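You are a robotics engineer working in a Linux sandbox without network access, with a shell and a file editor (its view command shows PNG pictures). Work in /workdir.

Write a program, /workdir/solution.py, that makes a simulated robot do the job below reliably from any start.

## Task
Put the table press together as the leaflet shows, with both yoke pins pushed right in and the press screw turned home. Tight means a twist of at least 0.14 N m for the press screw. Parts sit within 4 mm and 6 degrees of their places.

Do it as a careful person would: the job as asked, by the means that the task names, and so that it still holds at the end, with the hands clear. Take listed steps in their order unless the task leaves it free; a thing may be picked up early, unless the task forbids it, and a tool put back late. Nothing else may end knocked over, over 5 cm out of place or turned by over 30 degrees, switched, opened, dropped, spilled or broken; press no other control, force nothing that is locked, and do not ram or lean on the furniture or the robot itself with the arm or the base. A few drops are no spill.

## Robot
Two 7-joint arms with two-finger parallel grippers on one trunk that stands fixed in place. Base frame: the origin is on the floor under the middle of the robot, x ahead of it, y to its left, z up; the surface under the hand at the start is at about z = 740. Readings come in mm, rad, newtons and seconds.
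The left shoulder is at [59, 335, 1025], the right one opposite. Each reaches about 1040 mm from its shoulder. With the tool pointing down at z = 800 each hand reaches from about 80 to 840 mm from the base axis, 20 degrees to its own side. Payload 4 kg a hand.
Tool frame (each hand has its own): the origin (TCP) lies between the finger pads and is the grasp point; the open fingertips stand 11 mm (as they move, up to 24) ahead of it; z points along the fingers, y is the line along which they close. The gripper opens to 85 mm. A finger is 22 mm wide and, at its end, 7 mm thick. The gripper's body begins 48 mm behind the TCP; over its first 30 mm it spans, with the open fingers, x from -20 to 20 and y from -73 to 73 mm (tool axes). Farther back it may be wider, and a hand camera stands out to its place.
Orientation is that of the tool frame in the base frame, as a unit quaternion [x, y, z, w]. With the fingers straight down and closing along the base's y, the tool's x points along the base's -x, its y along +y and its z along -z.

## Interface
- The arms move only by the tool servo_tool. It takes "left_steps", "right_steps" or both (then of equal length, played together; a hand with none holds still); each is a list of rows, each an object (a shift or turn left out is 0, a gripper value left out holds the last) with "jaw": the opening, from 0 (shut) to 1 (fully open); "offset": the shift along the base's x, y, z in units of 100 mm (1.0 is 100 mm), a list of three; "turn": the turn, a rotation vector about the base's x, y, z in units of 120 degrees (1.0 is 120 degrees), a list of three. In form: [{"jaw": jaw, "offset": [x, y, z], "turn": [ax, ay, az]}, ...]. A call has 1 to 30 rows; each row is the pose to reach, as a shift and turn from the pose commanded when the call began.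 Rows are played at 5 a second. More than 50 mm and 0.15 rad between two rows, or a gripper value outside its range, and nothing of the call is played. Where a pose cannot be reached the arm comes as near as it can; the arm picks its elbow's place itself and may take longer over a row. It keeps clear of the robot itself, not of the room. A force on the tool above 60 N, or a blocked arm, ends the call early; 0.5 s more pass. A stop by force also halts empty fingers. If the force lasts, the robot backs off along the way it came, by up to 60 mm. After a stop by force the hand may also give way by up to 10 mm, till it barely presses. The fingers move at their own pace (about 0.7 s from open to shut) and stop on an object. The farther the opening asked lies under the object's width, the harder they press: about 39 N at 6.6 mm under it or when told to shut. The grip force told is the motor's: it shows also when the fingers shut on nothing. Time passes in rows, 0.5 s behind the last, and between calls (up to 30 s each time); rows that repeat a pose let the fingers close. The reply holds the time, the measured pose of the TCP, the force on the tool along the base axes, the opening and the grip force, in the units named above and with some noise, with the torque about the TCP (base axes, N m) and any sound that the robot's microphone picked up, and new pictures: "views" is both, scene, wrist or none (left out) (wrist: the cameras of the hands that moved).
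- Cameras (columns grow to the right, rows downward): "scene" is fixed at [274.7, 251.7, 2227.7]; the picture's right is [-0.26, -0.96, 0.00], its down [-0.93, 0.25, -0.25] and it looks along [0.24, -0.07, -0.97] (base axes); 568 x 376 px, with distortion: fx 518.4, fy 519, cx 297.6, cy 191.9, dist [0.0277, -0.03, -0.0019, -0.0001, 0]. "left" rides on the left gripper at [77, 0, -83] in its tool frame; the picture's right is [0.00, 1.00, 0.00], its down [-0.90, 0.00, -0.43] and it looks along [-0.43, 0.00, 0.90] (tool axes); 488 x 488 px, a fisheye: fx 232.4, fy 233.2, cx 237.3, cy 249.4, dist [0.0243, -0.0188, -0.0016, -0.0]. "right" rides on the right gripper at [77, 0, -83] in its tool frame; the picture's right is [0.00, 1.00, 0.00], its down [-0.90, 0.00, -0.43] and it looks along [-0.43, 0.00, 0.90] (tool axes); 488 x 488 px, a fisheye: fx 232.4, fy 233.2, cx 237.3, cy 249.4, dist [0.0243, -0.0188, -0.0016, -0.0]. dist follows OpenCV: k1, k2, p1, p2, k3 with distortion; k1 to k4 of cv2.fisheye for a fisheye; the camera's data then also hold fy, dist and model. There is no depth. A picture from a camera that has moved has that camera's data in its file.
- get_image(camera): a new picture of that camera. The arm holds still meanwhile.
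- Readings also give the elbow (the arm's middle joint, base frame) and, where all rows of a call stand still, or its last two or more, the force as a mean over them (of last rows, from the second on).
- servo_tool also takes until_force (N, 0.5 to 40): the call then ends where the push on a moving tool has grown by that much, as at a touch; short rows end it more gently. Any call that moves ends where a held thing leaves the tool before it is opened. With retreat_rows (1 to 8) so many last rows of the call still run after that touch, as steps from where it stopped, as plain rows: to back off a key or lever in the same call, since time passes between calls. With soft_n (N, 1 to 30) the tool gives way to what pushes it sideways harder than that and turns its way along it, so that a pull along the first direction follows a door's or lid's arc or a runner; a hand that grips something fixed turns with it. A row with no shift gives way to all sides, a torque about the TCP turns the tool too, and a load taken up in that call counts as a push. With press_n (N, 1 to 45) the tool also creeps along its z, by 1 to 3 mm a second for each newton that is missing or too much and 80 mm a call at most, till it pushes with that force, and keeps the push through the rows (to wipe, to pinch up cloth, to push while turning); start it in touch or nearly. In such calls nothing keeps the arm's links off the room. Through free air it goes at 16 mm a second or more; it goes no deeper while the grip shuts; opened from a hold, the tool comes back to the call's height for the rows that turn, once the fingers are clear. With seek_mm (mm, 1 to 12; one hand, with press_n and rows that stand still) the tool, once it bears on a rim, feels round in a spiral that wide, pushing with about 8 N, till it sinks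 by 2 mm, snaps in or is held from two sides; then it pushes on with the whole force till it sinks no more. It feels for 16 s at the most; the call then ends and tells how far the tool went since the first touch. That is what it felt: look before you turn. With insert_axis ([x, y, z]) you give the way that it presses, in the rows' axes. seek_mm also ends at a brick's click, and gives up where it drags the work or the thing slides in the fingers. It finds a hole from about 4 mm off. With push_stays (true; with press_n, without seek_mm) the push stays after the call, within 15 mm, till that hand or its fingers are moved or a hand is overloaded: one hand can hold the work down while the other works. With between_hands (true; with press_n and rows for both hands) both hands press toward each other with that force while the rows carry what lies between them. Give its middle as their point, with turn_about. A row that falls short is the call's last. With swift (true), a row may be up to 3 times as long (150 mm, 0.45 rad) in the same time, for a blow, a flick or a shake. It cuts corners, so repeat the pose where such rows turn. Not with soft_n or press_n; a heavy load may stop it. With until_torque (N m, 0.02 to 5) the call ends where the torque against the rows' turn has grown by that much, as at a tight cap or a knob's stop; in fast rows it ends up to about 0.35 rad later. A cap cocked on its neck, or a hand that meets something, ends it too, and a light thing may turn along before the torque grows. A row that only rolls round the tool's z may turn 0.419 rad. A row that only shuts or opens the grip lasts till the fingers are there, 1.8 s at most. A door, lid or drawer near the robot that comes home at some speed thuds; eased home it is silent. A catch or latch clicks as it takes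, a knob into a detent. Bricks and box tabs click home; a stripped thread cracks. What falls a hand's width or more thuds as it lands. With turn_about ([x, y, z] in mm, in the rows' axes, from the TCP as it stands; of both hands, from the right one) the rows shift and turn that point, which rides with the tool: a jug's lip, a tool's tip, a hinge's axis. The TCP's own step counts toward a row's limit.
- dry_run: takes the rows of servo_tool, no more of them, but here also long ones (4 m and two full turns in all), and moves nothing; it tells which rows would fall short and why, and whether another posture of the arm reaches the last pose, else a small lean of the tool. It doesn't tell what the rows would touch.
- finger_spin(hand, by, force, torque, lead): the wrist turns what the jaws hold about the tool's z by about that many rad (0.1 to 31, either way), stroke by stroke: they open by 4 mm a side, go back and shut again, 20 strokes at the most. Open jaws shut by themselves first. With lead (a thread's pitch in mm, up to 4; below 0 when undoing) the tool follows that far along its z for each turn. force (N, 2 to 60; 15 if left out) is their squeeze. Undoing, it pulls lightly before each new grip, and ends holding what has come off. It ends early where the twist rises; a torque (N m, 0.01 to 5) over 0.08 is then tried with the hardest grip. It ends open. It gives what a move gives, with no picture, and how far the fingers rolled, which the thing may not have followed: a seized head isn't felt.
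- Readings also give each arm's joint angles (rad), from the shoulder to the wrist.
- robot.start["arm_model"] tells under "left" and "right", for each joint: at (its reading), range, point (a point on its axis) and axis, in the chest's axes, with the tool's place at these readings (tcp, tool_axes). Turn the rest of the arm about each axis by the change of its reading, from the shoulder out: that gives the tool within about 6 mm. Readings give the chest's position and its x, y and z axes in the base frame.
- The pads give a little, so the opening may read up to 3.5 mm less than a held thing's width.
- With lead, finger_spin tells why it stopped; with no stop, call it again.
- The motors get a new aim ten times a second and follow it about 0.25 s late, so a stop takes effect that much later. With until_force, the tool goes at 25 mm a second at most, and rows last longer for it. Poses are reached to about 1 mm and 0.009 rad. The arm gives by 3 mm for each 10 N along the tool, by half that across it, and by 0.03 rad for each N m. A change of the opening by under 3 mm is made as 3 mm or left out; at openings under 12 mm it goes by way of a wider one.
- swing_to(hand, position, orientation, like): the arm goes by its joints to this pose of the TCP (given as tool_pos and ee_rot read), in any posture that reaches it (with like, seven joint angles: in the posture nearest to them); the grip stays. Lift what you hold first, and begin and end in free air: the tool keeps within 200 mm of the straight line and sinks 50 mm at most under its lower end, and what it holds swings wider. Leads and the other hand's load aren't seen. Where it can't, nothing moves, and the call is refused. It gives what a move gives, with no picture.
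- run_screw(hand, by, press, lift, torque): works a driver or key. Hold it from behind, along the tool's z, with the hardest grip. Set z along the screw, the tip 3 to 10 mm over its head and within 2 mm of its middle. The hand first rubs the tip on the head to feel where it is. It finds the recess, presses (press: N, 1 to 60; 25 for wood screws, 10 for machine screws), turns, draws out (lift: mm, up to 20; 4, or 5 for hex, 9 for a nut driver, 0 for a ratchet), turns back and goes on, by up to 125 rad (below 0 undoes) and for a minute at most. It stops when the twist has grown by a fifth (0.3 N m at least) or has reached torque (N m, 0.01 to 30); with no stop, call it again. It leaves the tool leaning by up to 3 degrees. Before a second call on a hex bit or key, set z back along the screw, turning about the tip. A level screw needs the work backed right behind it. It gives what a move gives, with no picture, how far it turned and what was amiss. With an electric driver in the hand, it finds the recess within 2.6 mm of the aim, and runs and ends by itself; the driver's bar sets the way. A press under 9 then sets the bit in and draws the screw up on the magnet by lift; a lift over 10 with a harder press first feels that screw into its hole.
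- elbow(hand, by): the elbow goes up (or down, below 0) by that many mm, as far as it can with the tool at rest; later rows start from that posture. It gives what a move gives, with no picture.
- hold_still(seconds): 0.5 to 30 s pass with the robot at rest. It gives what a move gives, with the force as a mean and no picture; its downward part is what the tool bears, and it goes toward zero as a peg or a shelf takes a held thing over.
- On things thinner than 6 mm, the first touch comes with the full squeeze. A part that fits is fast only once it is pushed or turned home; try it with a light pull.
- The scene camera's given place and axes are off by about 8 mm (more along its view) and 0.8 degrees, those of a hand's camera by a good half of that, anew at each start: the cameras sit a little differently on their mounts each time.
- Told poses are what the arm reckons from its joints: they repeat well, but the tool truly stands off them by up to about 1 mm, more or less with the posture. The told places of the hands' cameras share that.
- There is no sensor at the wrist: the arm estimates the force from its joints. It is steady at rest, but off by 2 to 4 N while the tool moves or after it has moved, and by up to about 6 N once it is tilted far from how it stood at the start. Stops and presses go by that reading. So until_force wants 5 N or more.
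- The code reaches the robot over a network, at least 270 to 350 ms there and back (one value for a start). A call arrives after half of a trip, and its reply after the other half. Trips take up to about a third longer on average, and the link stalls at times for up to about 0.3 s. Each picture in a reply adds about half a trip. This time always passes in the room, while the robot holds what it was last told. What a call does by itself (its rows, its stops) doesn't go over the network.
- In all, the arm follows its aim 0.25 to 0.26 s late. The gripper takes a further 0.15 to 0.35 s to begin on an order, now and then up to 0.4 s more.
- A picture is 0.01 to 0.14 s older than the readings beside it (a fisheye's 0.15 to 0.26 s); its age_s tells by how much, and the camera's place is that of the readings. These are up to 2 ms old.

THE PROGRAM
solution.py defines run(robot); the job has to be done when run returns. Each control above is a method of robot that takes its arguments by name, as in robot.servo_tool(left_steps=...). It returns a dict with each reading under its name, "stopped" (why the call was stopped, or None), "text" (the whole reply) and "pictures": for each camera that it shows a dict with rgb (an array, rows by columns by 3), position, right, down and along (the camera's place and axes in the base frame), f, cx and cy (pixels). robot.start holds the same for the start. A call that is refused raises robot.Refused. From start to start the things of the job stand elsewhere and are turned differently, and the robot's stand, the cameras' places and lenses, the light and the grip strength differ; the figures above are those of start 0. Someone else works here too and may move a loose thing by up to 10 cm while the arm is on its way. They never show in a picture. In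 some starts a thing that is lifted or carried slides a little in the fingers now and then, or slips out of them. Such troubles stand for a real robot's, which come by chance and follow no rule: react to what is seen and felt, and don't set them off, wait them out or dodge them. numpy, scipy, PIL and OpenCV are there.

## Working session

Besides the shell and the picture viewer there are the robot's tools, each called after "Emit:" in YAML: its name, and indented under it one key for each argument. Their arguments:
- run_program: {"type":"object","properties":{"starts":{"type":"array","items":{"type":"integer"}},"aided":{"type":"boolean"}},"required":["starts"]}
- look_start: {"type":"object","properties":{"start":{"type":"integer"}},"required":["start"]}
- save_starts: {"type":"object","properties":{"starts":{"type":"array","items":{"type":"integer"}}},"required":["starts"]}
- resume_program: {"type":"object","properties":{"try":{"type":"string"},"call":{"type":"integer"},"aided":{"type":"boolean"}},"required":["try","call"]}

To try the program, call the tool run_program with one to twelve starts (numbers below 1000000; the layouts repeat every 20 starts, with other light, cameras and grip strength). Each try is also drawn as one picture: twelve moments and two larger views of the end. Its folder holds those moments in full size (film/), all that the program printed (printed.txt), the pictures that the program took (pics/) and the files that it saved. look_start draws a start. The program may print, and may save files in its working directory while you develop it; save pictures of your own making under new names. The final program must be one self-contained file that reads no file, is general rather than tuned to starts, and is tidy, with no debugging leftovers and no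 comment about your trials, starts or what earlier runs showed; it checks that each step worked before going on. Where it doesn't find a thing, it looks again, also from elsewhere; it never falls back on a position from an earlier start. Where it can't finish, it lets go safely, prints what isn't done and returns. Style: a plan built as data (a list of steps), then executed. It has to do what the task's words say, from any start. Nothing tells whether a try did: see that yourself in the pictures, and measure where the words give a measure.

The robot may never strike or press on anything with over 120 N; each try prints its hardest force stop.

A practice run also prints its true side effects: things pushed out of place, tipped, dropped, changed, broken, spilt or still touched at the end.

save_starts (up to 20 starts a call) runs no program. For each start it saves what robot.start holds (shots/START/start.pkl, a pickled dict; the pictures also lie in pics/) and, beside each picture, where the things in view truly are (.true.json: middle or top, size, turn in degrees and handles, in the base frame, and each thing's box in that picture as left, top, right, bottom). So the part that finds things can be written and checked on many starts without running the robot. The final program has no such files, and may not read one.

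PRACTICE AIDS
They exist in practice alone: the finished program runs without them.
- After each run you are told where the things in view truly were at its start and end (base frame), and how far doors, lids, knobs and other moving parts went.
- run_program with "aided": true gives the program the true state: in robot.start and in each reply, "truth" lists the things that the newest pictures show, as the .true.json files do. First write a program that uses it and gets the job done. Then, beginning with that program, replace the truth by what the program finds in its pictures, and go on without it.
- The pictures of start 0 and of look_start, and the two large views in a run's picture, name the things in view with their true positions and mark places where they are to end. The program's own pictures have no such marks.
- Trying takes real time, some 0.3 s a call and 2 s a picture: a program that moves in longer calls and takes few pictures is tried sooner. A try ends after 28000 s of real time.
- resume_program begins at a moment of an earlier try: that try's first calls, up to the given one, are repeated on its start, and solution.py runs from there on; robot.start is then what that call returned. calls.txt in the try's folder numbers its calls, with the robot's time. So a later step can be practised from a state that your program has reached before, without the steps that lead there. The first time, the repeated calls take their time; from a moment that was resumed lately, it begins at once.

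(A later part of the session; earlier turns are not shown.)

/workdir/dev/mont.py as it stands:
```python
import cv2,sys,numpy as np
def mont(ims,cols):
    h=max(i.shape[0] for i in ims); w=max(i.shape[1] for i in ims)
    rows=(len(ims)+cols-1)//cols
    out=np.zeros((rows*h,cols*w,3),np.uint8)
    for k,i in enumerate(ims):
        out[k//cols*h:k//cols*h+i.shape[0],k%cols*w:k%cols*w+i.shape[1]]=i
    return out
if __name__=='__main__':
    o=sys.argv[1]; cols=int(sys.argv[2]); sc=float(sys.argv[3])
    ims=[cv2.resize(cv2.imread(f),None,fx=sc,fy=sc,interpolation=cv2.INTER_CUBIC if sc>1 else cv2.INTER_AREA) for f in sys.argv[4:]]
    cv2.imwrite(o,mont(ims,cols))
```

View /workdir/v/a.png

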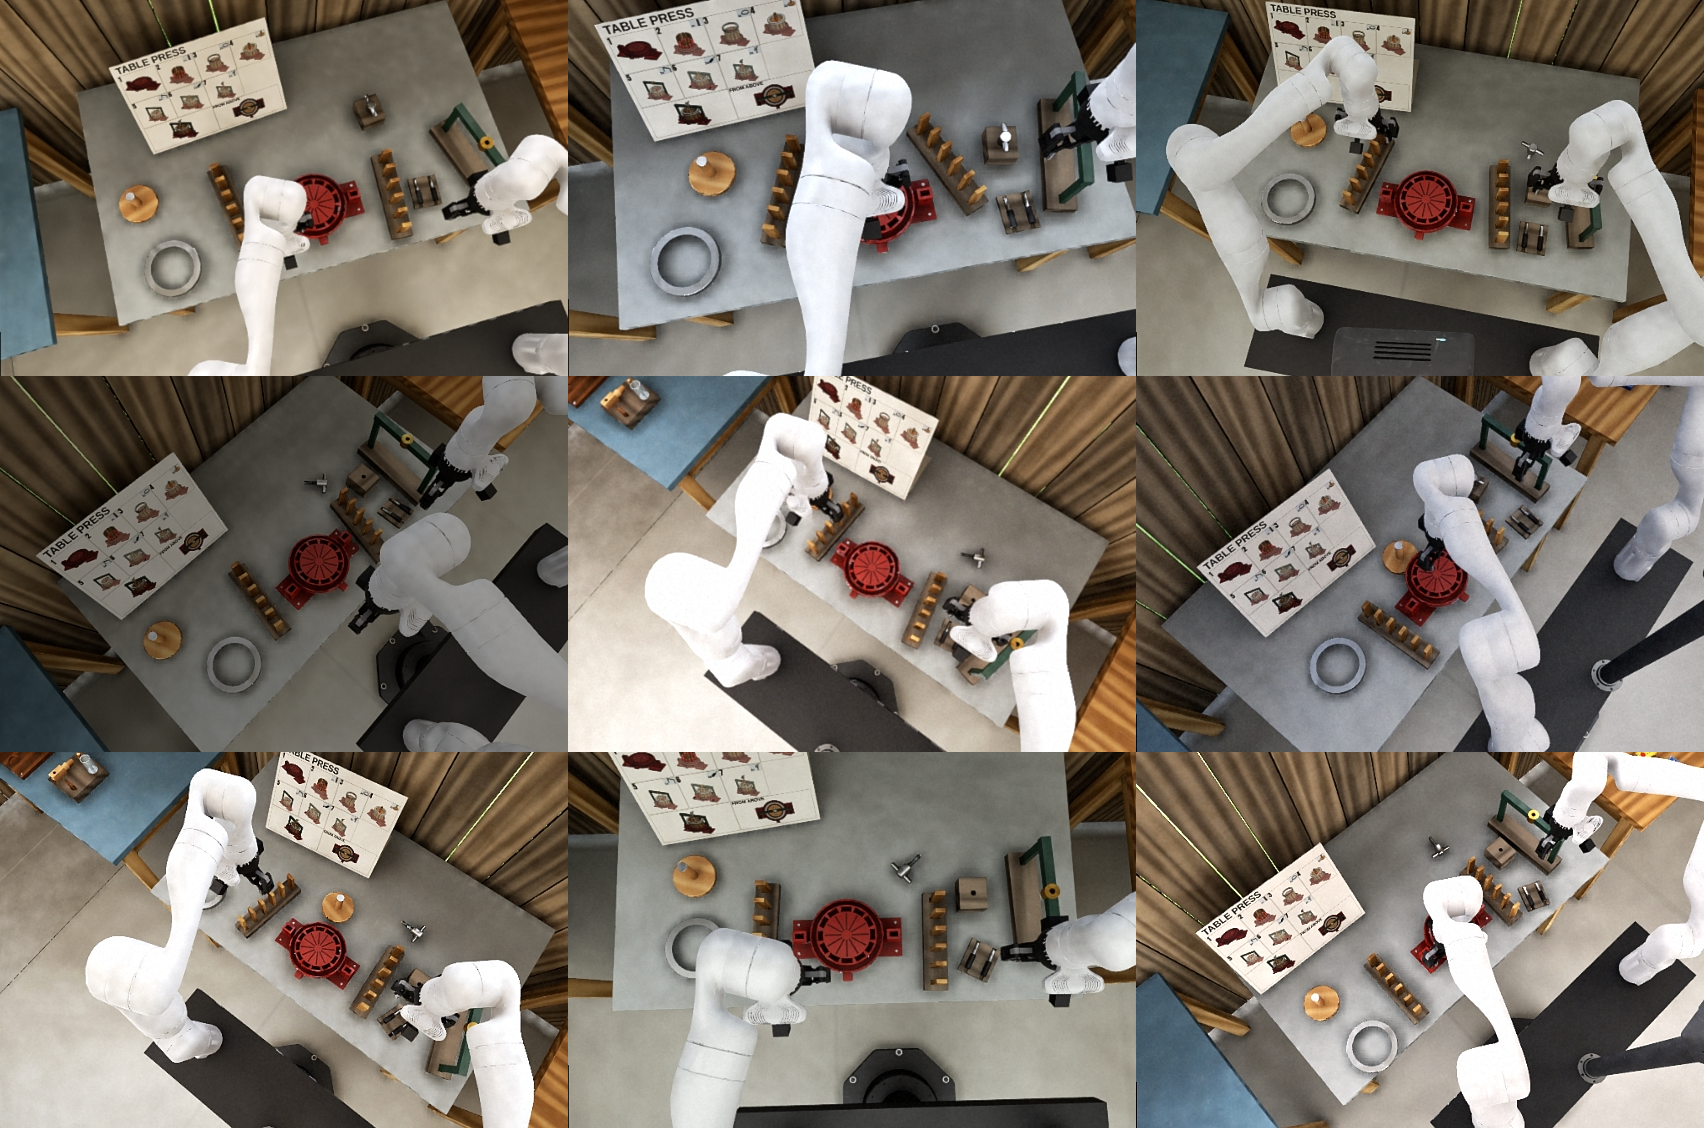

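View /workdir/v/b.png

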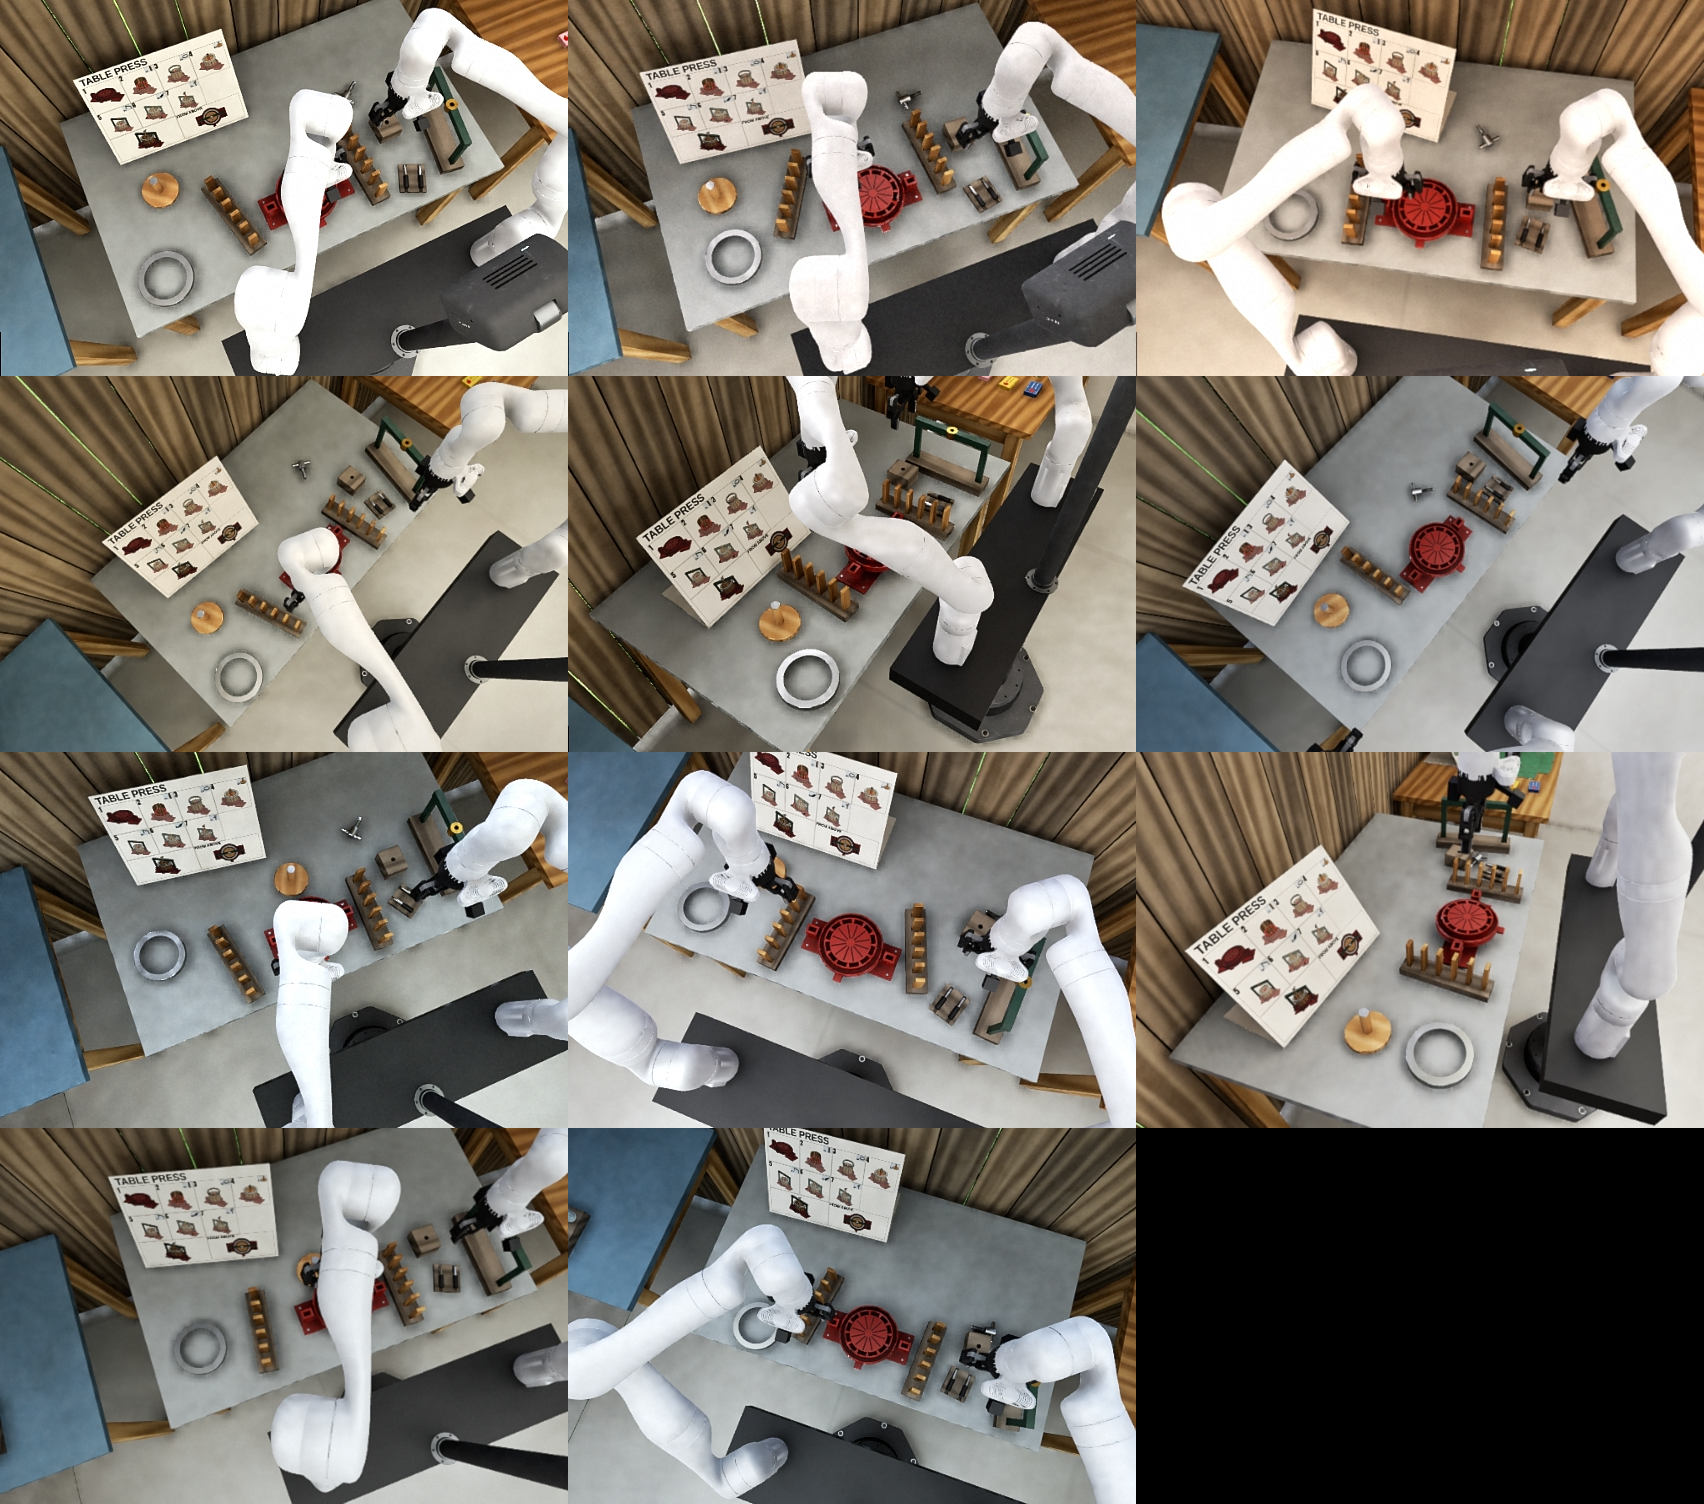

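Emit:
look_start:
  start: 7

```text
t: 0.0
left_tool_pos: [475.6, 262.7, 1078.4]
left_ee_rot: [0.0, 1.0, 0.0, 0.0]
left_ft_force: [0.0, 0.0, 0.0]
left_moment: [0.0, 0.0, 0.0]
left_grip_width: 85.1
left_grasp_force: 0.1
left_joint angles: [-0.129, 0.291, -0.396, 1.435, 0.112, 1.438, 2.875]
left_elbow: [176.9, 350.9, 1429.1]
right_tool_pos: [508.0, -192.1, 1043.4]
right_ee_rot: [-0.001, 1.0, 0.0, 0.001]
right_ft_force: [0.0, 0.0, 0.0]
right_moment: [0.0, 0.0, 0.0]
right_grip_width: 85.1
right_grasp_force: 0.1
right_joint angles: [-0.164, 0.492, -0.756, 1.358, 0.335, 1.421, 2.56]
right_elbow: [251.0, -369.2, 1397.9]
chest position: [0.0, 0.0, 1024.8]
chest axes: [[1.0, 0.0, 0.0], [0.0, 1.0, 0.0], [0.0, 0.0, 1.0]]
pictures: runs/002_start7/pics/000_scene.png, runs/002_start7/pics/000_right.png, runs/002_start7/pics/000_left.png
```

```bash
cd /workdir; python3 - <<'E'
import cv2
a=cv2.imread('shots/1/pics/000_scene.png')[0:150,20:260]
b=cv2.imread('shots/7/pics/000_scene.png')[80:260,220:520]
cv2.imwrite('v/a.png',cv2.resize(a,None,fx=6,fy=6,interpolation=cv2.INTER_CUBIC))
cv2.imwrite('v/b.png',cv2.resize(b,None,fx=5,fy=5,interpolation=cv2.INTER_CUBIC))
E
```

```text
(no output)
```

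View /workdir/v/a.png

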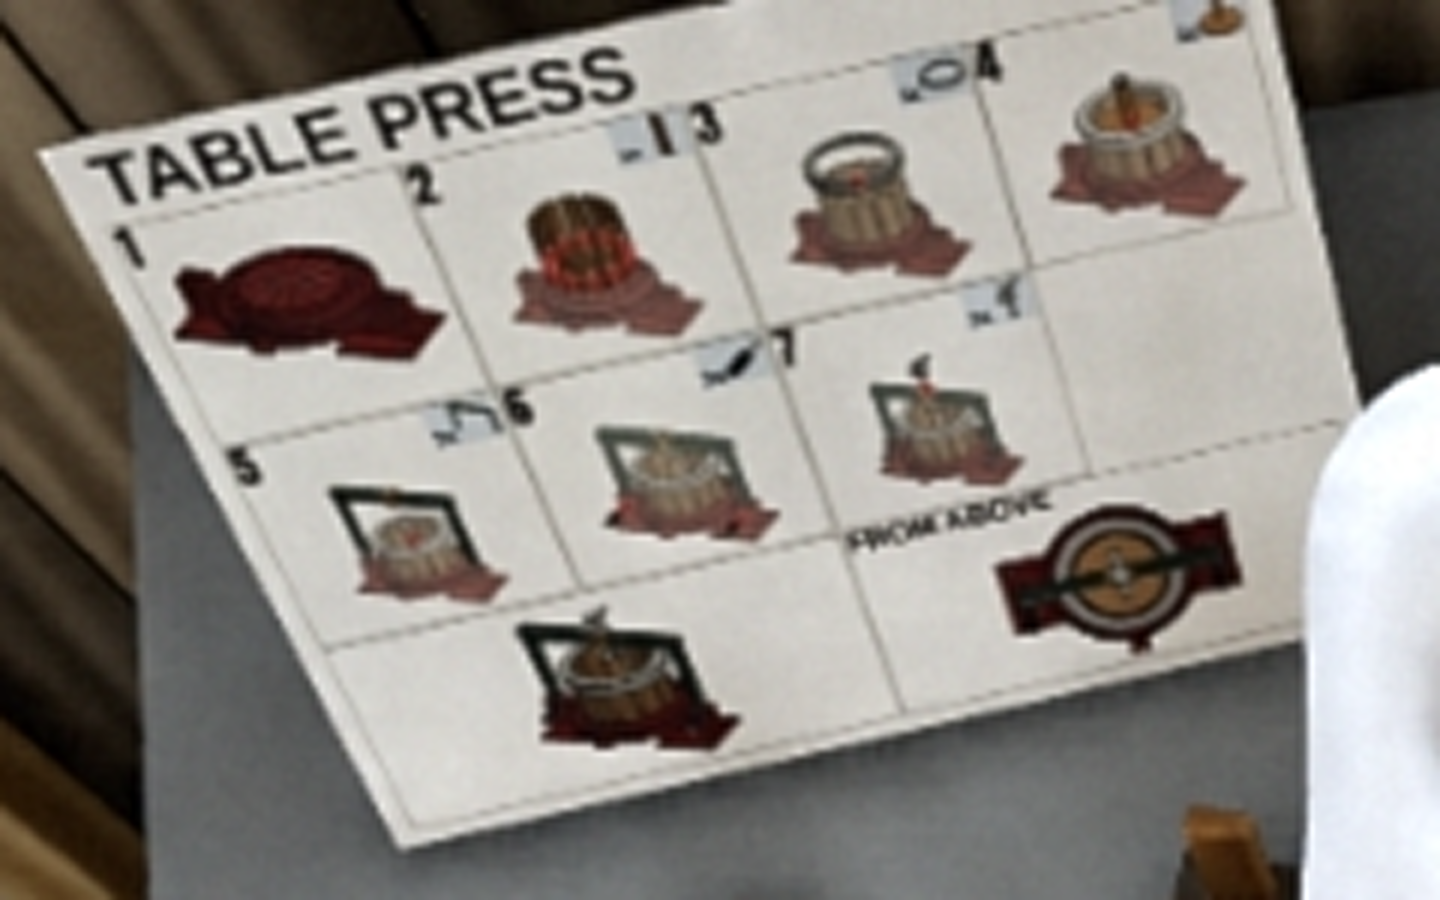

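View /workdir/v/b.png

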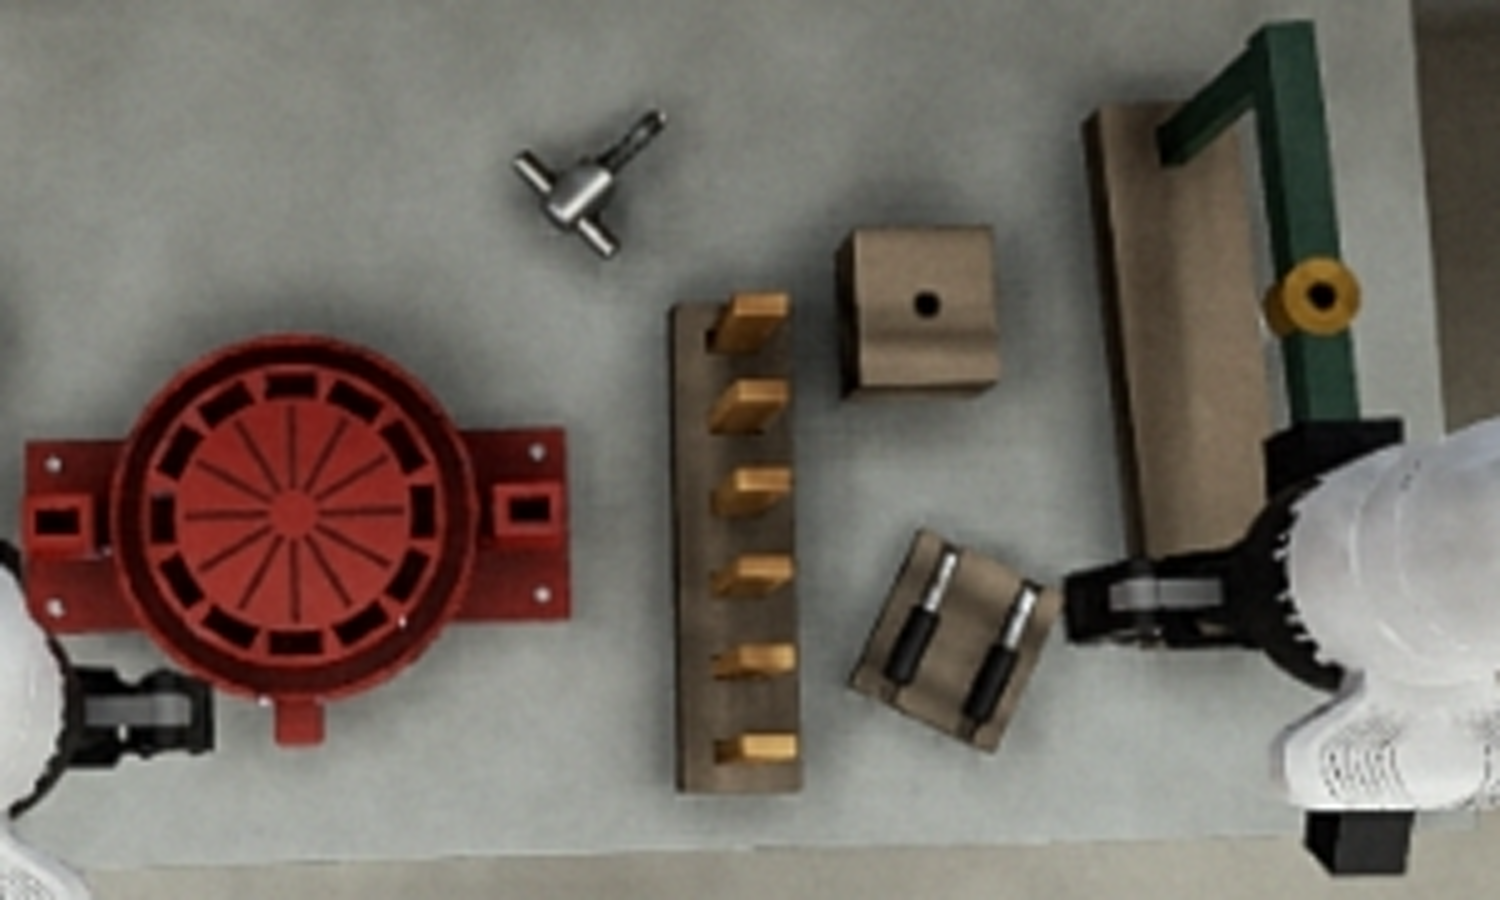

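```bash
cd /workdir; cat > dev/geo.py <<'E'
import numpy as np, cv2, json, pickle
def load(png):
    d=json.load(open(png[:-4]+'.json'))
    d={k:(np.array(v,float) if isinstance(v,list) else v) for k,v in d.items()}
    d['rgb']=cv2.imread(png)[:,:,::-1].copy()
    return d
class Cam:
    def __init__(s,d):
        s.rgb=d['rgb']; s.p=np.array(d['position'],float)
        R=np.array([d['right'],d['down'],d['along']],float).T
        u,_,vt=np.linalg.svd(R); s.R=u@vt
        s.f=np.array([d['f'],d.get('fy',d['f'])]); s.c=np.array([d['cx'],d['cy']]); s.k=np.array(d['dist'],float); s.fish=d['model']=='fisheye'
    def project(s,P):
        q=(np.asarray(P,float)-s.p)@s.R
        if s.fish:
            r=np.hypot(q[...,0],q[...,1])+1e-9; t=np.arctan2(r,q[...,2]); t2=t*t; k=s.k
            td=t*(1+t2*(k[0]+t2*(k[1]+t2*(k[2]+t2*k[3]))))
            return q[...,:2]*(td/r)[...,None]*s.f+s.c
        x=q[...,0]/q[...,2]; y=q[...,1]/q[...,2]; r2=x*x+y*y; k=s.k
        g=1+r2*(k[0]+r2*(k[1]+r2*k[4]))
        return np.stack([x*g+2*k[2]*x*y+k[3]*(r2+2*x*x),y*g+k[2]*(r2+2*y*y)+2*k[3]*x*y],-1)*s.f+s.c
    def ray(s,uv):
        m=(np.asarray(uv,float)-s.c)/s.f; k=s.k
        if s.fish:
            td=np.hypot(m[...,0],m[...,1])+1e-9; t=td.copy()
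            for _ in range(8):
                t2=t*t; t=td/(1+t2*(k[0]+t2*(k[1]+t2*(k[2]+t2*k[3]))))
            d=np.concatenate([m*(np.sin(t)/td)[...,None],np.cos(t)[...,None]],-1)
        else:
            x,y=m[...,0],m[...,1]
            for _ in range(8):
                r2=x*x+y*y; g=1+r2*(k[0]+r2*(k[1]+r2*k[4]))
                x,y=(m[...,0]-2*k[2]*x*y-k[3]*(r2+2*x*x))/g,(m[...,1]-k[2]*(r2+2*y*y)-2*k[3]*x*y)/g
            d=np.stack([x,y,np.ones_like(x)],-1); d/=np.linalg.norm(d,axis=-1,keepdims=True)
        return d@s.R.T
    def at_z(s,uv,z):
        d=s.ray(uv); return s.p+d*((z-s.p[2])/d[...,2])[...,None]
    def plane(s,o,ex,ey,w,h,res):
        a=(np.arange(int(w/res))-(int(w/res)-1)/2)*res; b=(np.arange(int(h/res))-(int(h/res)-1)/2)*res
        P=np.array(o,float)+a[None,:,None]*np.array(ex,float)+b[:,None,None]*np.array(ey,float)
        uv=s.project(P).astype(np.float32)
        return cv2.remap(s.rgb,uv[...,0],uv[...,1],cv2.INTER_CUBIC)
def tri(cams,uvs):
    A=np.zeros((3,3));b=np.zeros(3)
    for c,uv in zip(cams,uvs):
        d=c.ray(np.array(uv,float)); M=np.eye(3)-np.outer(d,d); A+=M; b+=M@c.p
    P=np.linalg.solve(A,b)
    return P,[np.round(c.project(P)-uv,1) for c,uv in zip(cams,uvs)]
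E
python3 - <<'E'
import sys; sys.path.insert(0,'dev')
from geo import *
c=Cam(load('shots/7/pics/000_scene.png'))
def f(n,x,y,z): print(n,c.at_z(np.array([220+x/5,80+y/5]),z).round())
f('base',293,513,770); f('sockL',55,522,780); f('sockR',525,508,780); f('screw',580,195,750); f('block',926,303,790); f('nut',1322,295,930);f('yoke far',1290,25,920);f('yoke foot',1175,150,760)
f('stave',770,745,846)
for n,uv,z in [('leaf bl',(98,93),745),('leaf br',(252,67),745)]: print(n,c.at_z(np.array(uv,float),z).round())
c=Cam(load('shots/1/pics/000_scene.png'))
print(c.p)
E
ls runs/002_start7/pics
```

```text
base [605. 181. 770.]
sockL [602. 301. 780.]
sockR [602.  64. 780.]
screw [771.  26. 750.]
block [ 698. -142.  790.]
nut [ 662. -280.  930.]
yoke far [ 789. -280.  920.]
yoke foot [ 781. -284.  760.]
stave [476. -42. 846.]
leaf bl [863. 654. 745.]
leaf br [922. 244. 745.]
[ 174.8  244.7 1907.2]
000_left.json
000_left.png
000_right.json
000_right.png
000_scene.json
000_scene.png
```

View /workdir/runs/002_start7/pics/000_scene.png

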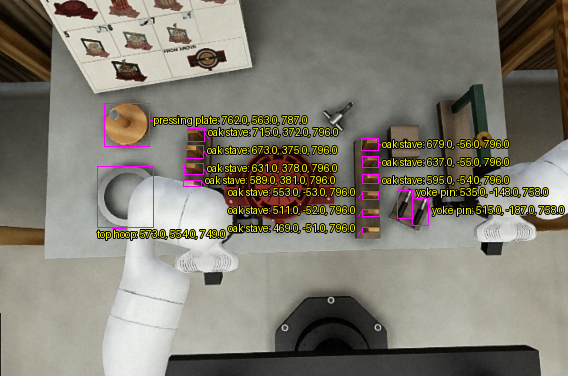

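```bash
cd /workdir; cat > dev/explib.py <<'E'
import numpy as np, time
from scipy.spatial.transform import Rotation as Rot
def Rz(d): return Rot.from_euler('z',d,degrees=True).as_matrix()
def Ry(d): return Rot.from_euler('y',d,degrees=True).as_matrix()
def Rx(d): return Rot.from_euler('x',d,degrees=True).as_matrix()
DOWN=np.diag([-1.,1,-1])
CAMP=np.array([77.,0,-83]); 
class Arm:
    def __init__(s,robot,hand):
        s.r=robot; s.h=hand; s.take(robot.start); s.cp=s.p.copy(); s.cR=s.R.copy()
    def take(s,o):
        s.o=o; h=s.h
        s.p=np.array(o[h+'_tool_pos'],float); s.R=Rot.from_quat(o[h+'_ee_rot']).as_matrix()
        s.F=np.array(o[h+'_ft_force']); s.w=o[h+'_grip_width']; s.q=np.array(o[h+'_joint angles'])
    def go(s,p=None,R=None,jaw=None,step=40,rstep=0.14,hold=1,views=None,say=False,**kw):
        p=s.cp if p is None else np.array(p,float); R=s.cR if R is None else R
        d=p-s.cp; rv=Rot.from_matrix(R@s.cR.T).as_rotvec()
        n=max(1,int(np.ceil(max(np.linalg.norm(d)/step,np.linalg.norm(rv)/rstep))))
        fr=[(i+1)/n for i in range(n)]+[1.]*hold; done=0
        while fr:
            part,fr=fr[:30],fr[30:]
            rows=[dict(offset=list(d*(f-done)/100),turn=list(rv*(f-done)/np.radians(120))) for f in part]
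            if jaw is not None:
                for r in rows: r['jaw']=jaw/85.
            a={s.h+'_steps':rows}; a.update(kw)
            if views and not fr: a['views']=views
            o=s.r.servo_tool(**a); done=part[-1]; s.take(o)
            if o['stopped']: break
        e=np.linalg.norm(s.p-p); er=np.degrees(Rot.from_matrix(s.R@R.T).magnitude())
        if say: print(o['text'])
        if o['stopped'] or e>3 or er>2:
            print('!!',s.h,'stopped',o['stopped'],'err',round(e,1),round(er,1),'want',p.round(1),'at',s.p,s.q); s.cp=s.p.copy(); s.cR=s.R.copy()
        else: s.cp=p; s.cR=R
        return o
    def view(s,cam,yaw=0,pitch=0,name=''):
        "camera at cam; pitch>0 tilts the fingers forward"
        R=Rz(yaw)@Ry(-pitch)@DOWN
        s.go(np.array(cam,float)-R@CAMP,R,hold=2)
        o=s.r.get_image(camera=s.h); print(name,s.h,s.p,s.q); return o
E
cat > /tmp/main.py <<'E'
def run(robot):
    L=Arm(robot,'left'); R=Arm(robot,'right')
    L.view([600,181,1000],0,-25,'base top')
    L.view([600,181,930],0,-25,'base top low')
    L.view([470,181,950],0,0,'base front')
    L.view([430,181,880],0,25,'base front low')
    L.view([470,290,880],0,20,'socket')
    L.go([560,290,1000],DOWN)
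    L.view([720,181,960],180-10,0,'base back') if 0 else None
    L.view([520,560,950],0,-10,'hoop')
    L.view([410,554,860],0,25,'hoop low')
    L.view([620,563,930],0,15,'plate')
    L.view([500,380,1000],0,0,'rack')
    L.view([680,450,1080],0,20,'leaflet')
    L.view([740,540,1080],0,15,'leaflet')
    L.view([760,380,1080],0,15,'leaflet')
    L.go([450,450,1050],DOWN)
    R.view([520,-165,960],0,-25,'pins')
    R.view([420,-165,900],0,10,'pins')
    R.go([520,-50,1020],DOWN)
    R.view([760,20,950],0,-25,'screw')
    R.view([690,20,930],0,0,'screw')
    R.view([640,-130,980],0,0,'block')
    R.go([600,-130,1050],DOWN)
    R.view([650,-280,1130],0,-25,'yoke')
    R.view([440,-280,1080],0,10,'yoke')
    R.view([660,-60,1050],-90,20,'yoke side')
    R.view([660,-60,980],-90,35,'yoke side')
    robot.get_image(camera='scene')
E
cat dev/explib.py /tmp/main.py > solution.py
```

```text
(no output)
```

Emit:
run_program:
  starts: [7]
  aided: true

```text
start 7: the program ran to its end; ended at 67 s after 47 calls; force stops 0; side effects: none; picture: runs/003_start7/film.png
truly, at the start (base frame, mm): oak stave middle [506.0, 386.0, 796.0], turned -94.0 degrees; oak stave middle [548.0, 383.0, 796.0], turned -94.0 degrees; oak stave middle [589.0, 381.0, 796.0], turned -94.0 degrees; oak stave middle [631.0, 378.0, 796.0], turned -94.0 degrees; oak stave middle [673.0, 375.0, 796.0], turned -94.0 degrees; oak stave middle [715.0, 372.0, 796.0], turned -94.0 degrees; oak stave middle [469.0, -51.0, 796.0], turned -91.0 degrees; oak stave middle [511.0, -52.0, 796.0], turned -91.0 degrees; oak stave middle [553.0, -53.0, 796.0], turned -91.0 degrees; oak stave middle [595.0, -54.0, 796.0], turned -91.0 degrees; oak stave middle [637.0, -55.0, 796.0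], turned -91.0 degrees; oak stave middle [679.0, -56.0, 796.0], turned -91.0 degrees; yoke pin middle [535.0, -148.0, 758.0], turned -117.0 degrees; yoke pin middle [515.0, -187.0, 758.0], turned -117.0 degrees; top hoop middle [573.0, 554.0, 749.0], turned 122.0 degrees; pressing plate middle [762.0, 563.0, 787.0], turned -104.0 degrees
truly, at the end (base frame, mm): oak stave middle [506.0, 386.0, 796.0], turned -94.0 degrees; oak stave middle [548.0, 383.0, 796.0], turned -94.0 degrees; oak stave middle [589.0, 381.0, 796.0], turned -94.0 degrees; oak stave middle [631.0, 378.0, 796.0], turned -94.0 degrees; oak stave middle [673.0, 375.0, 796.0], turned -94.0 degrees; oak stave middle [715.0, 372.0, 796.0], turned -94.0 degrees; oak stave middle [469.0, -51.0, 796.0], turned -91.0 degrees; oak stave middle [511.0, -52.0, 796.0], turned -91.0 degrees; oak stave middle [553.0, -53.0, 796.0], turned -91.0 degrees; oak stave middle [595.0, -54.0, 796.0], turned -91.0 degrees; oak stave middle [637.0, -55.0, 796.0], turned -91.0 degrees; oak stave middle [679.0, -56.0, 796.0], turned -91.0 degrees; yoke pin middle [535.0, -148.0, 758.0], turned -117.0 degrees; yoke pin middle [515.0, -187.0, 758.0], turned -117.0 degrees; top hoop middle [573.0, 554.0, 749.0], turned 122.0 degrees; pressing plate middle [762.0, 563.0, 787.0], turned -104.0 degrees
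0.248  0.01   2.051  2.892]
base top left [630.6 183.1 894.6] [ 0.192  1.258 -0.12   0.248  0.01   2.051  2.892]
base top low left [634.5 180.8 822.3] [ 0.188  1.321 -0.124  0.339  0.019  1.908  2.899]
base front left [547.  180.2 867.6] [ 0.087  0.681 -0.349  1.536  0.271  0.97   2.621]
base front low left [534.4 180.8 837.3] [0.494 0.531 0.117 2.072 0.665 0.176 2.103]
socket left [570.8 289.5 828.8] [-0.087  0.593 -0.258  1.958  0.628  0.305  2.466]
hoop left [581.2 559.8 855.1] [-0.745  1.101 -0.977  1.051  0.843  1.538  3.063]
hoop low left [514.8 553.5 817.5] [-1.3    0.977 -1.141  1.997  1.429  0.621  2.491]
plate left [715.9 563.4 870.2] [-0.782  1.162 -1.164  1.026  1.049  1.208  3.004]
rack left [576.5 379.2 917.5] [-0.674  0.934 -1.218  1.419  0.881  1.388  2.581]
leaflet left [ 780.9  450.2 1028.7] [-0.478  1.026 -1.199  0.67   1.007  1.438  2.988]
!! left stopped None err 80.5 3.9 want [ 835.9  540.  1019.8] at [ 794.5  471.2 1025.9] [-0.419  1.173 -1.649  0.471  1.484  1.63   3.061]
leaflet left [ 794.5  471.2 1025.9] [-0.419  1.173 -1.649  0.471  1.484  1.63   3.061]
!! left stopped None err 100.5 3.5 want [ 855.9  380.  1019.8] at [ 799.3  462.9 1024.8] [-0.379  1.192 -1.737  0.421  1.581  1.66   3.063]
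leaflet left [ 799.3  462.9 1024.8] [-0.379  1.192 -1.737  0.421  1.581  1.66   3.063]
pins right [ 554.5 -165.2  852.1] [ 0.024  1.091 -0.641  0.932  0.365  1.646  2.618]
pins right [ 510.4 -165.1  831.9] [-0.031  0.675 -0.635  1.859  0.77   0.691  2.08 ]
!! right stopped None err 198.2 14.8 want [794.7  20.  842.2] at [632.  -22.  947.4] [ 0.431  1.234 -0.67   0.098  0.557  1.984  2.62 ]
screw right [632.  -22.  947.4] [ 0.431  1.234 -0.67   0.098  0.557  1.984  2.62 ]
!! right stopped None err 170.2 10.1 want [767.  20. 847.] at [634.3 -21.  945.4] [ 0.45   1.262 -0.661  0.023  0.565  2.016  2.646]
screw right [634.3 -21.  945.4] [ 0.45   1.262 -0.661  0.023  0.565  2.016  2.646]
block right [ 717.2 -130.4  896.3] [ 0.162  1.14  -0.628  0.522  0.567  1.564  2.672]
!! right stopped None err 91.4 13.4 want [ 684.7 -280.  1022.2] at [ 640.4 -201.3 1036.4] [ 0.145  1.016 -0.398  0.288  0.293  2.053  2.852]
yoke right [ 640.4 -201.3 1036.4] [ 0.145  1.016 -0.398  0.288  0.293  2.053  2.852]
yoke right [ 530.  -279.9 1011.7] [-0.274  0.353 -0.543  1.613  0.251  1.063  2.813]
yoke side right [ 659.8 -160.5  998.2] [ 0.414  0.974 -0.063  0.511  0.377  1.805  1.185]
yoke side right [ 660.3 -170.3  955.7] [0.518 1.093 0.04  0.506 0.511 1.824 1.141]
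```

```bash
cd /workdir; ls runs/003_start7 runs/003_start7/pics | head -100; cat runs/003_start7/calls.txt | head -20; F=($(ls runs/003_start7/pics/*_left.png)); python3 dev/mont.py v/a.png 2 1.8 ${F[@]:1:4};  python3 dev/mont.py v/b.png 2 1.8 ${F[@]:5:4}
```

```text
runs/003_start7:
calls.txt
film
film.png
pics
printed.txt
solution.py

runs/003_start7/pics:
000_left.json
000_left.png
000_right.json
000_right.png
000_scene.json
000_scene.png
002_left.json
002_left.png
004_left.json
004_left.png
007_left.json
007_left.png
010_left.json
010_left.png
012_left.json
012_left.png
016_left.json
016_left.png
018_left.json
018_left.png
021_left.json
021_left.png
023_left.json
023_left.png
026_left.json
026_left.png
028_left.json
028_left.png
030_left.json
030_left.png
034_right.json
034_right.png
036_right.json
036_right.png
040_right.json
040_right.png
043_right.json
043_right.png
045_right.json
045_right.png
049_right.json
049_right.png
052_right.json
052_right.png
054_right.json
054_right.png
057_right.json
057_right.png
058_scene.json
058_scene.png
1 2.6 s servo_tool
2 3.0 s get_image
3 4.8 s servo_tool
4 5.2 s get_image
5 7.8 s servo_tool
6 8.1 s get_image
7 10.4 s servo_tool
8 10.8 s get_image
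9 12.8 s servo_tool
10 13.1 s get_image
11 15.3 s servo_tool
12 18.2 s servo_tool
13 18.5 s get_image
14 21.0 s servo_tool
15 21.3 s get_image
16 23.9 s servo_tool
17 24.3 s get_image
18 26.9 s servo_tool
19 27.2 s get_image
20 30.0 s servo_tool
```

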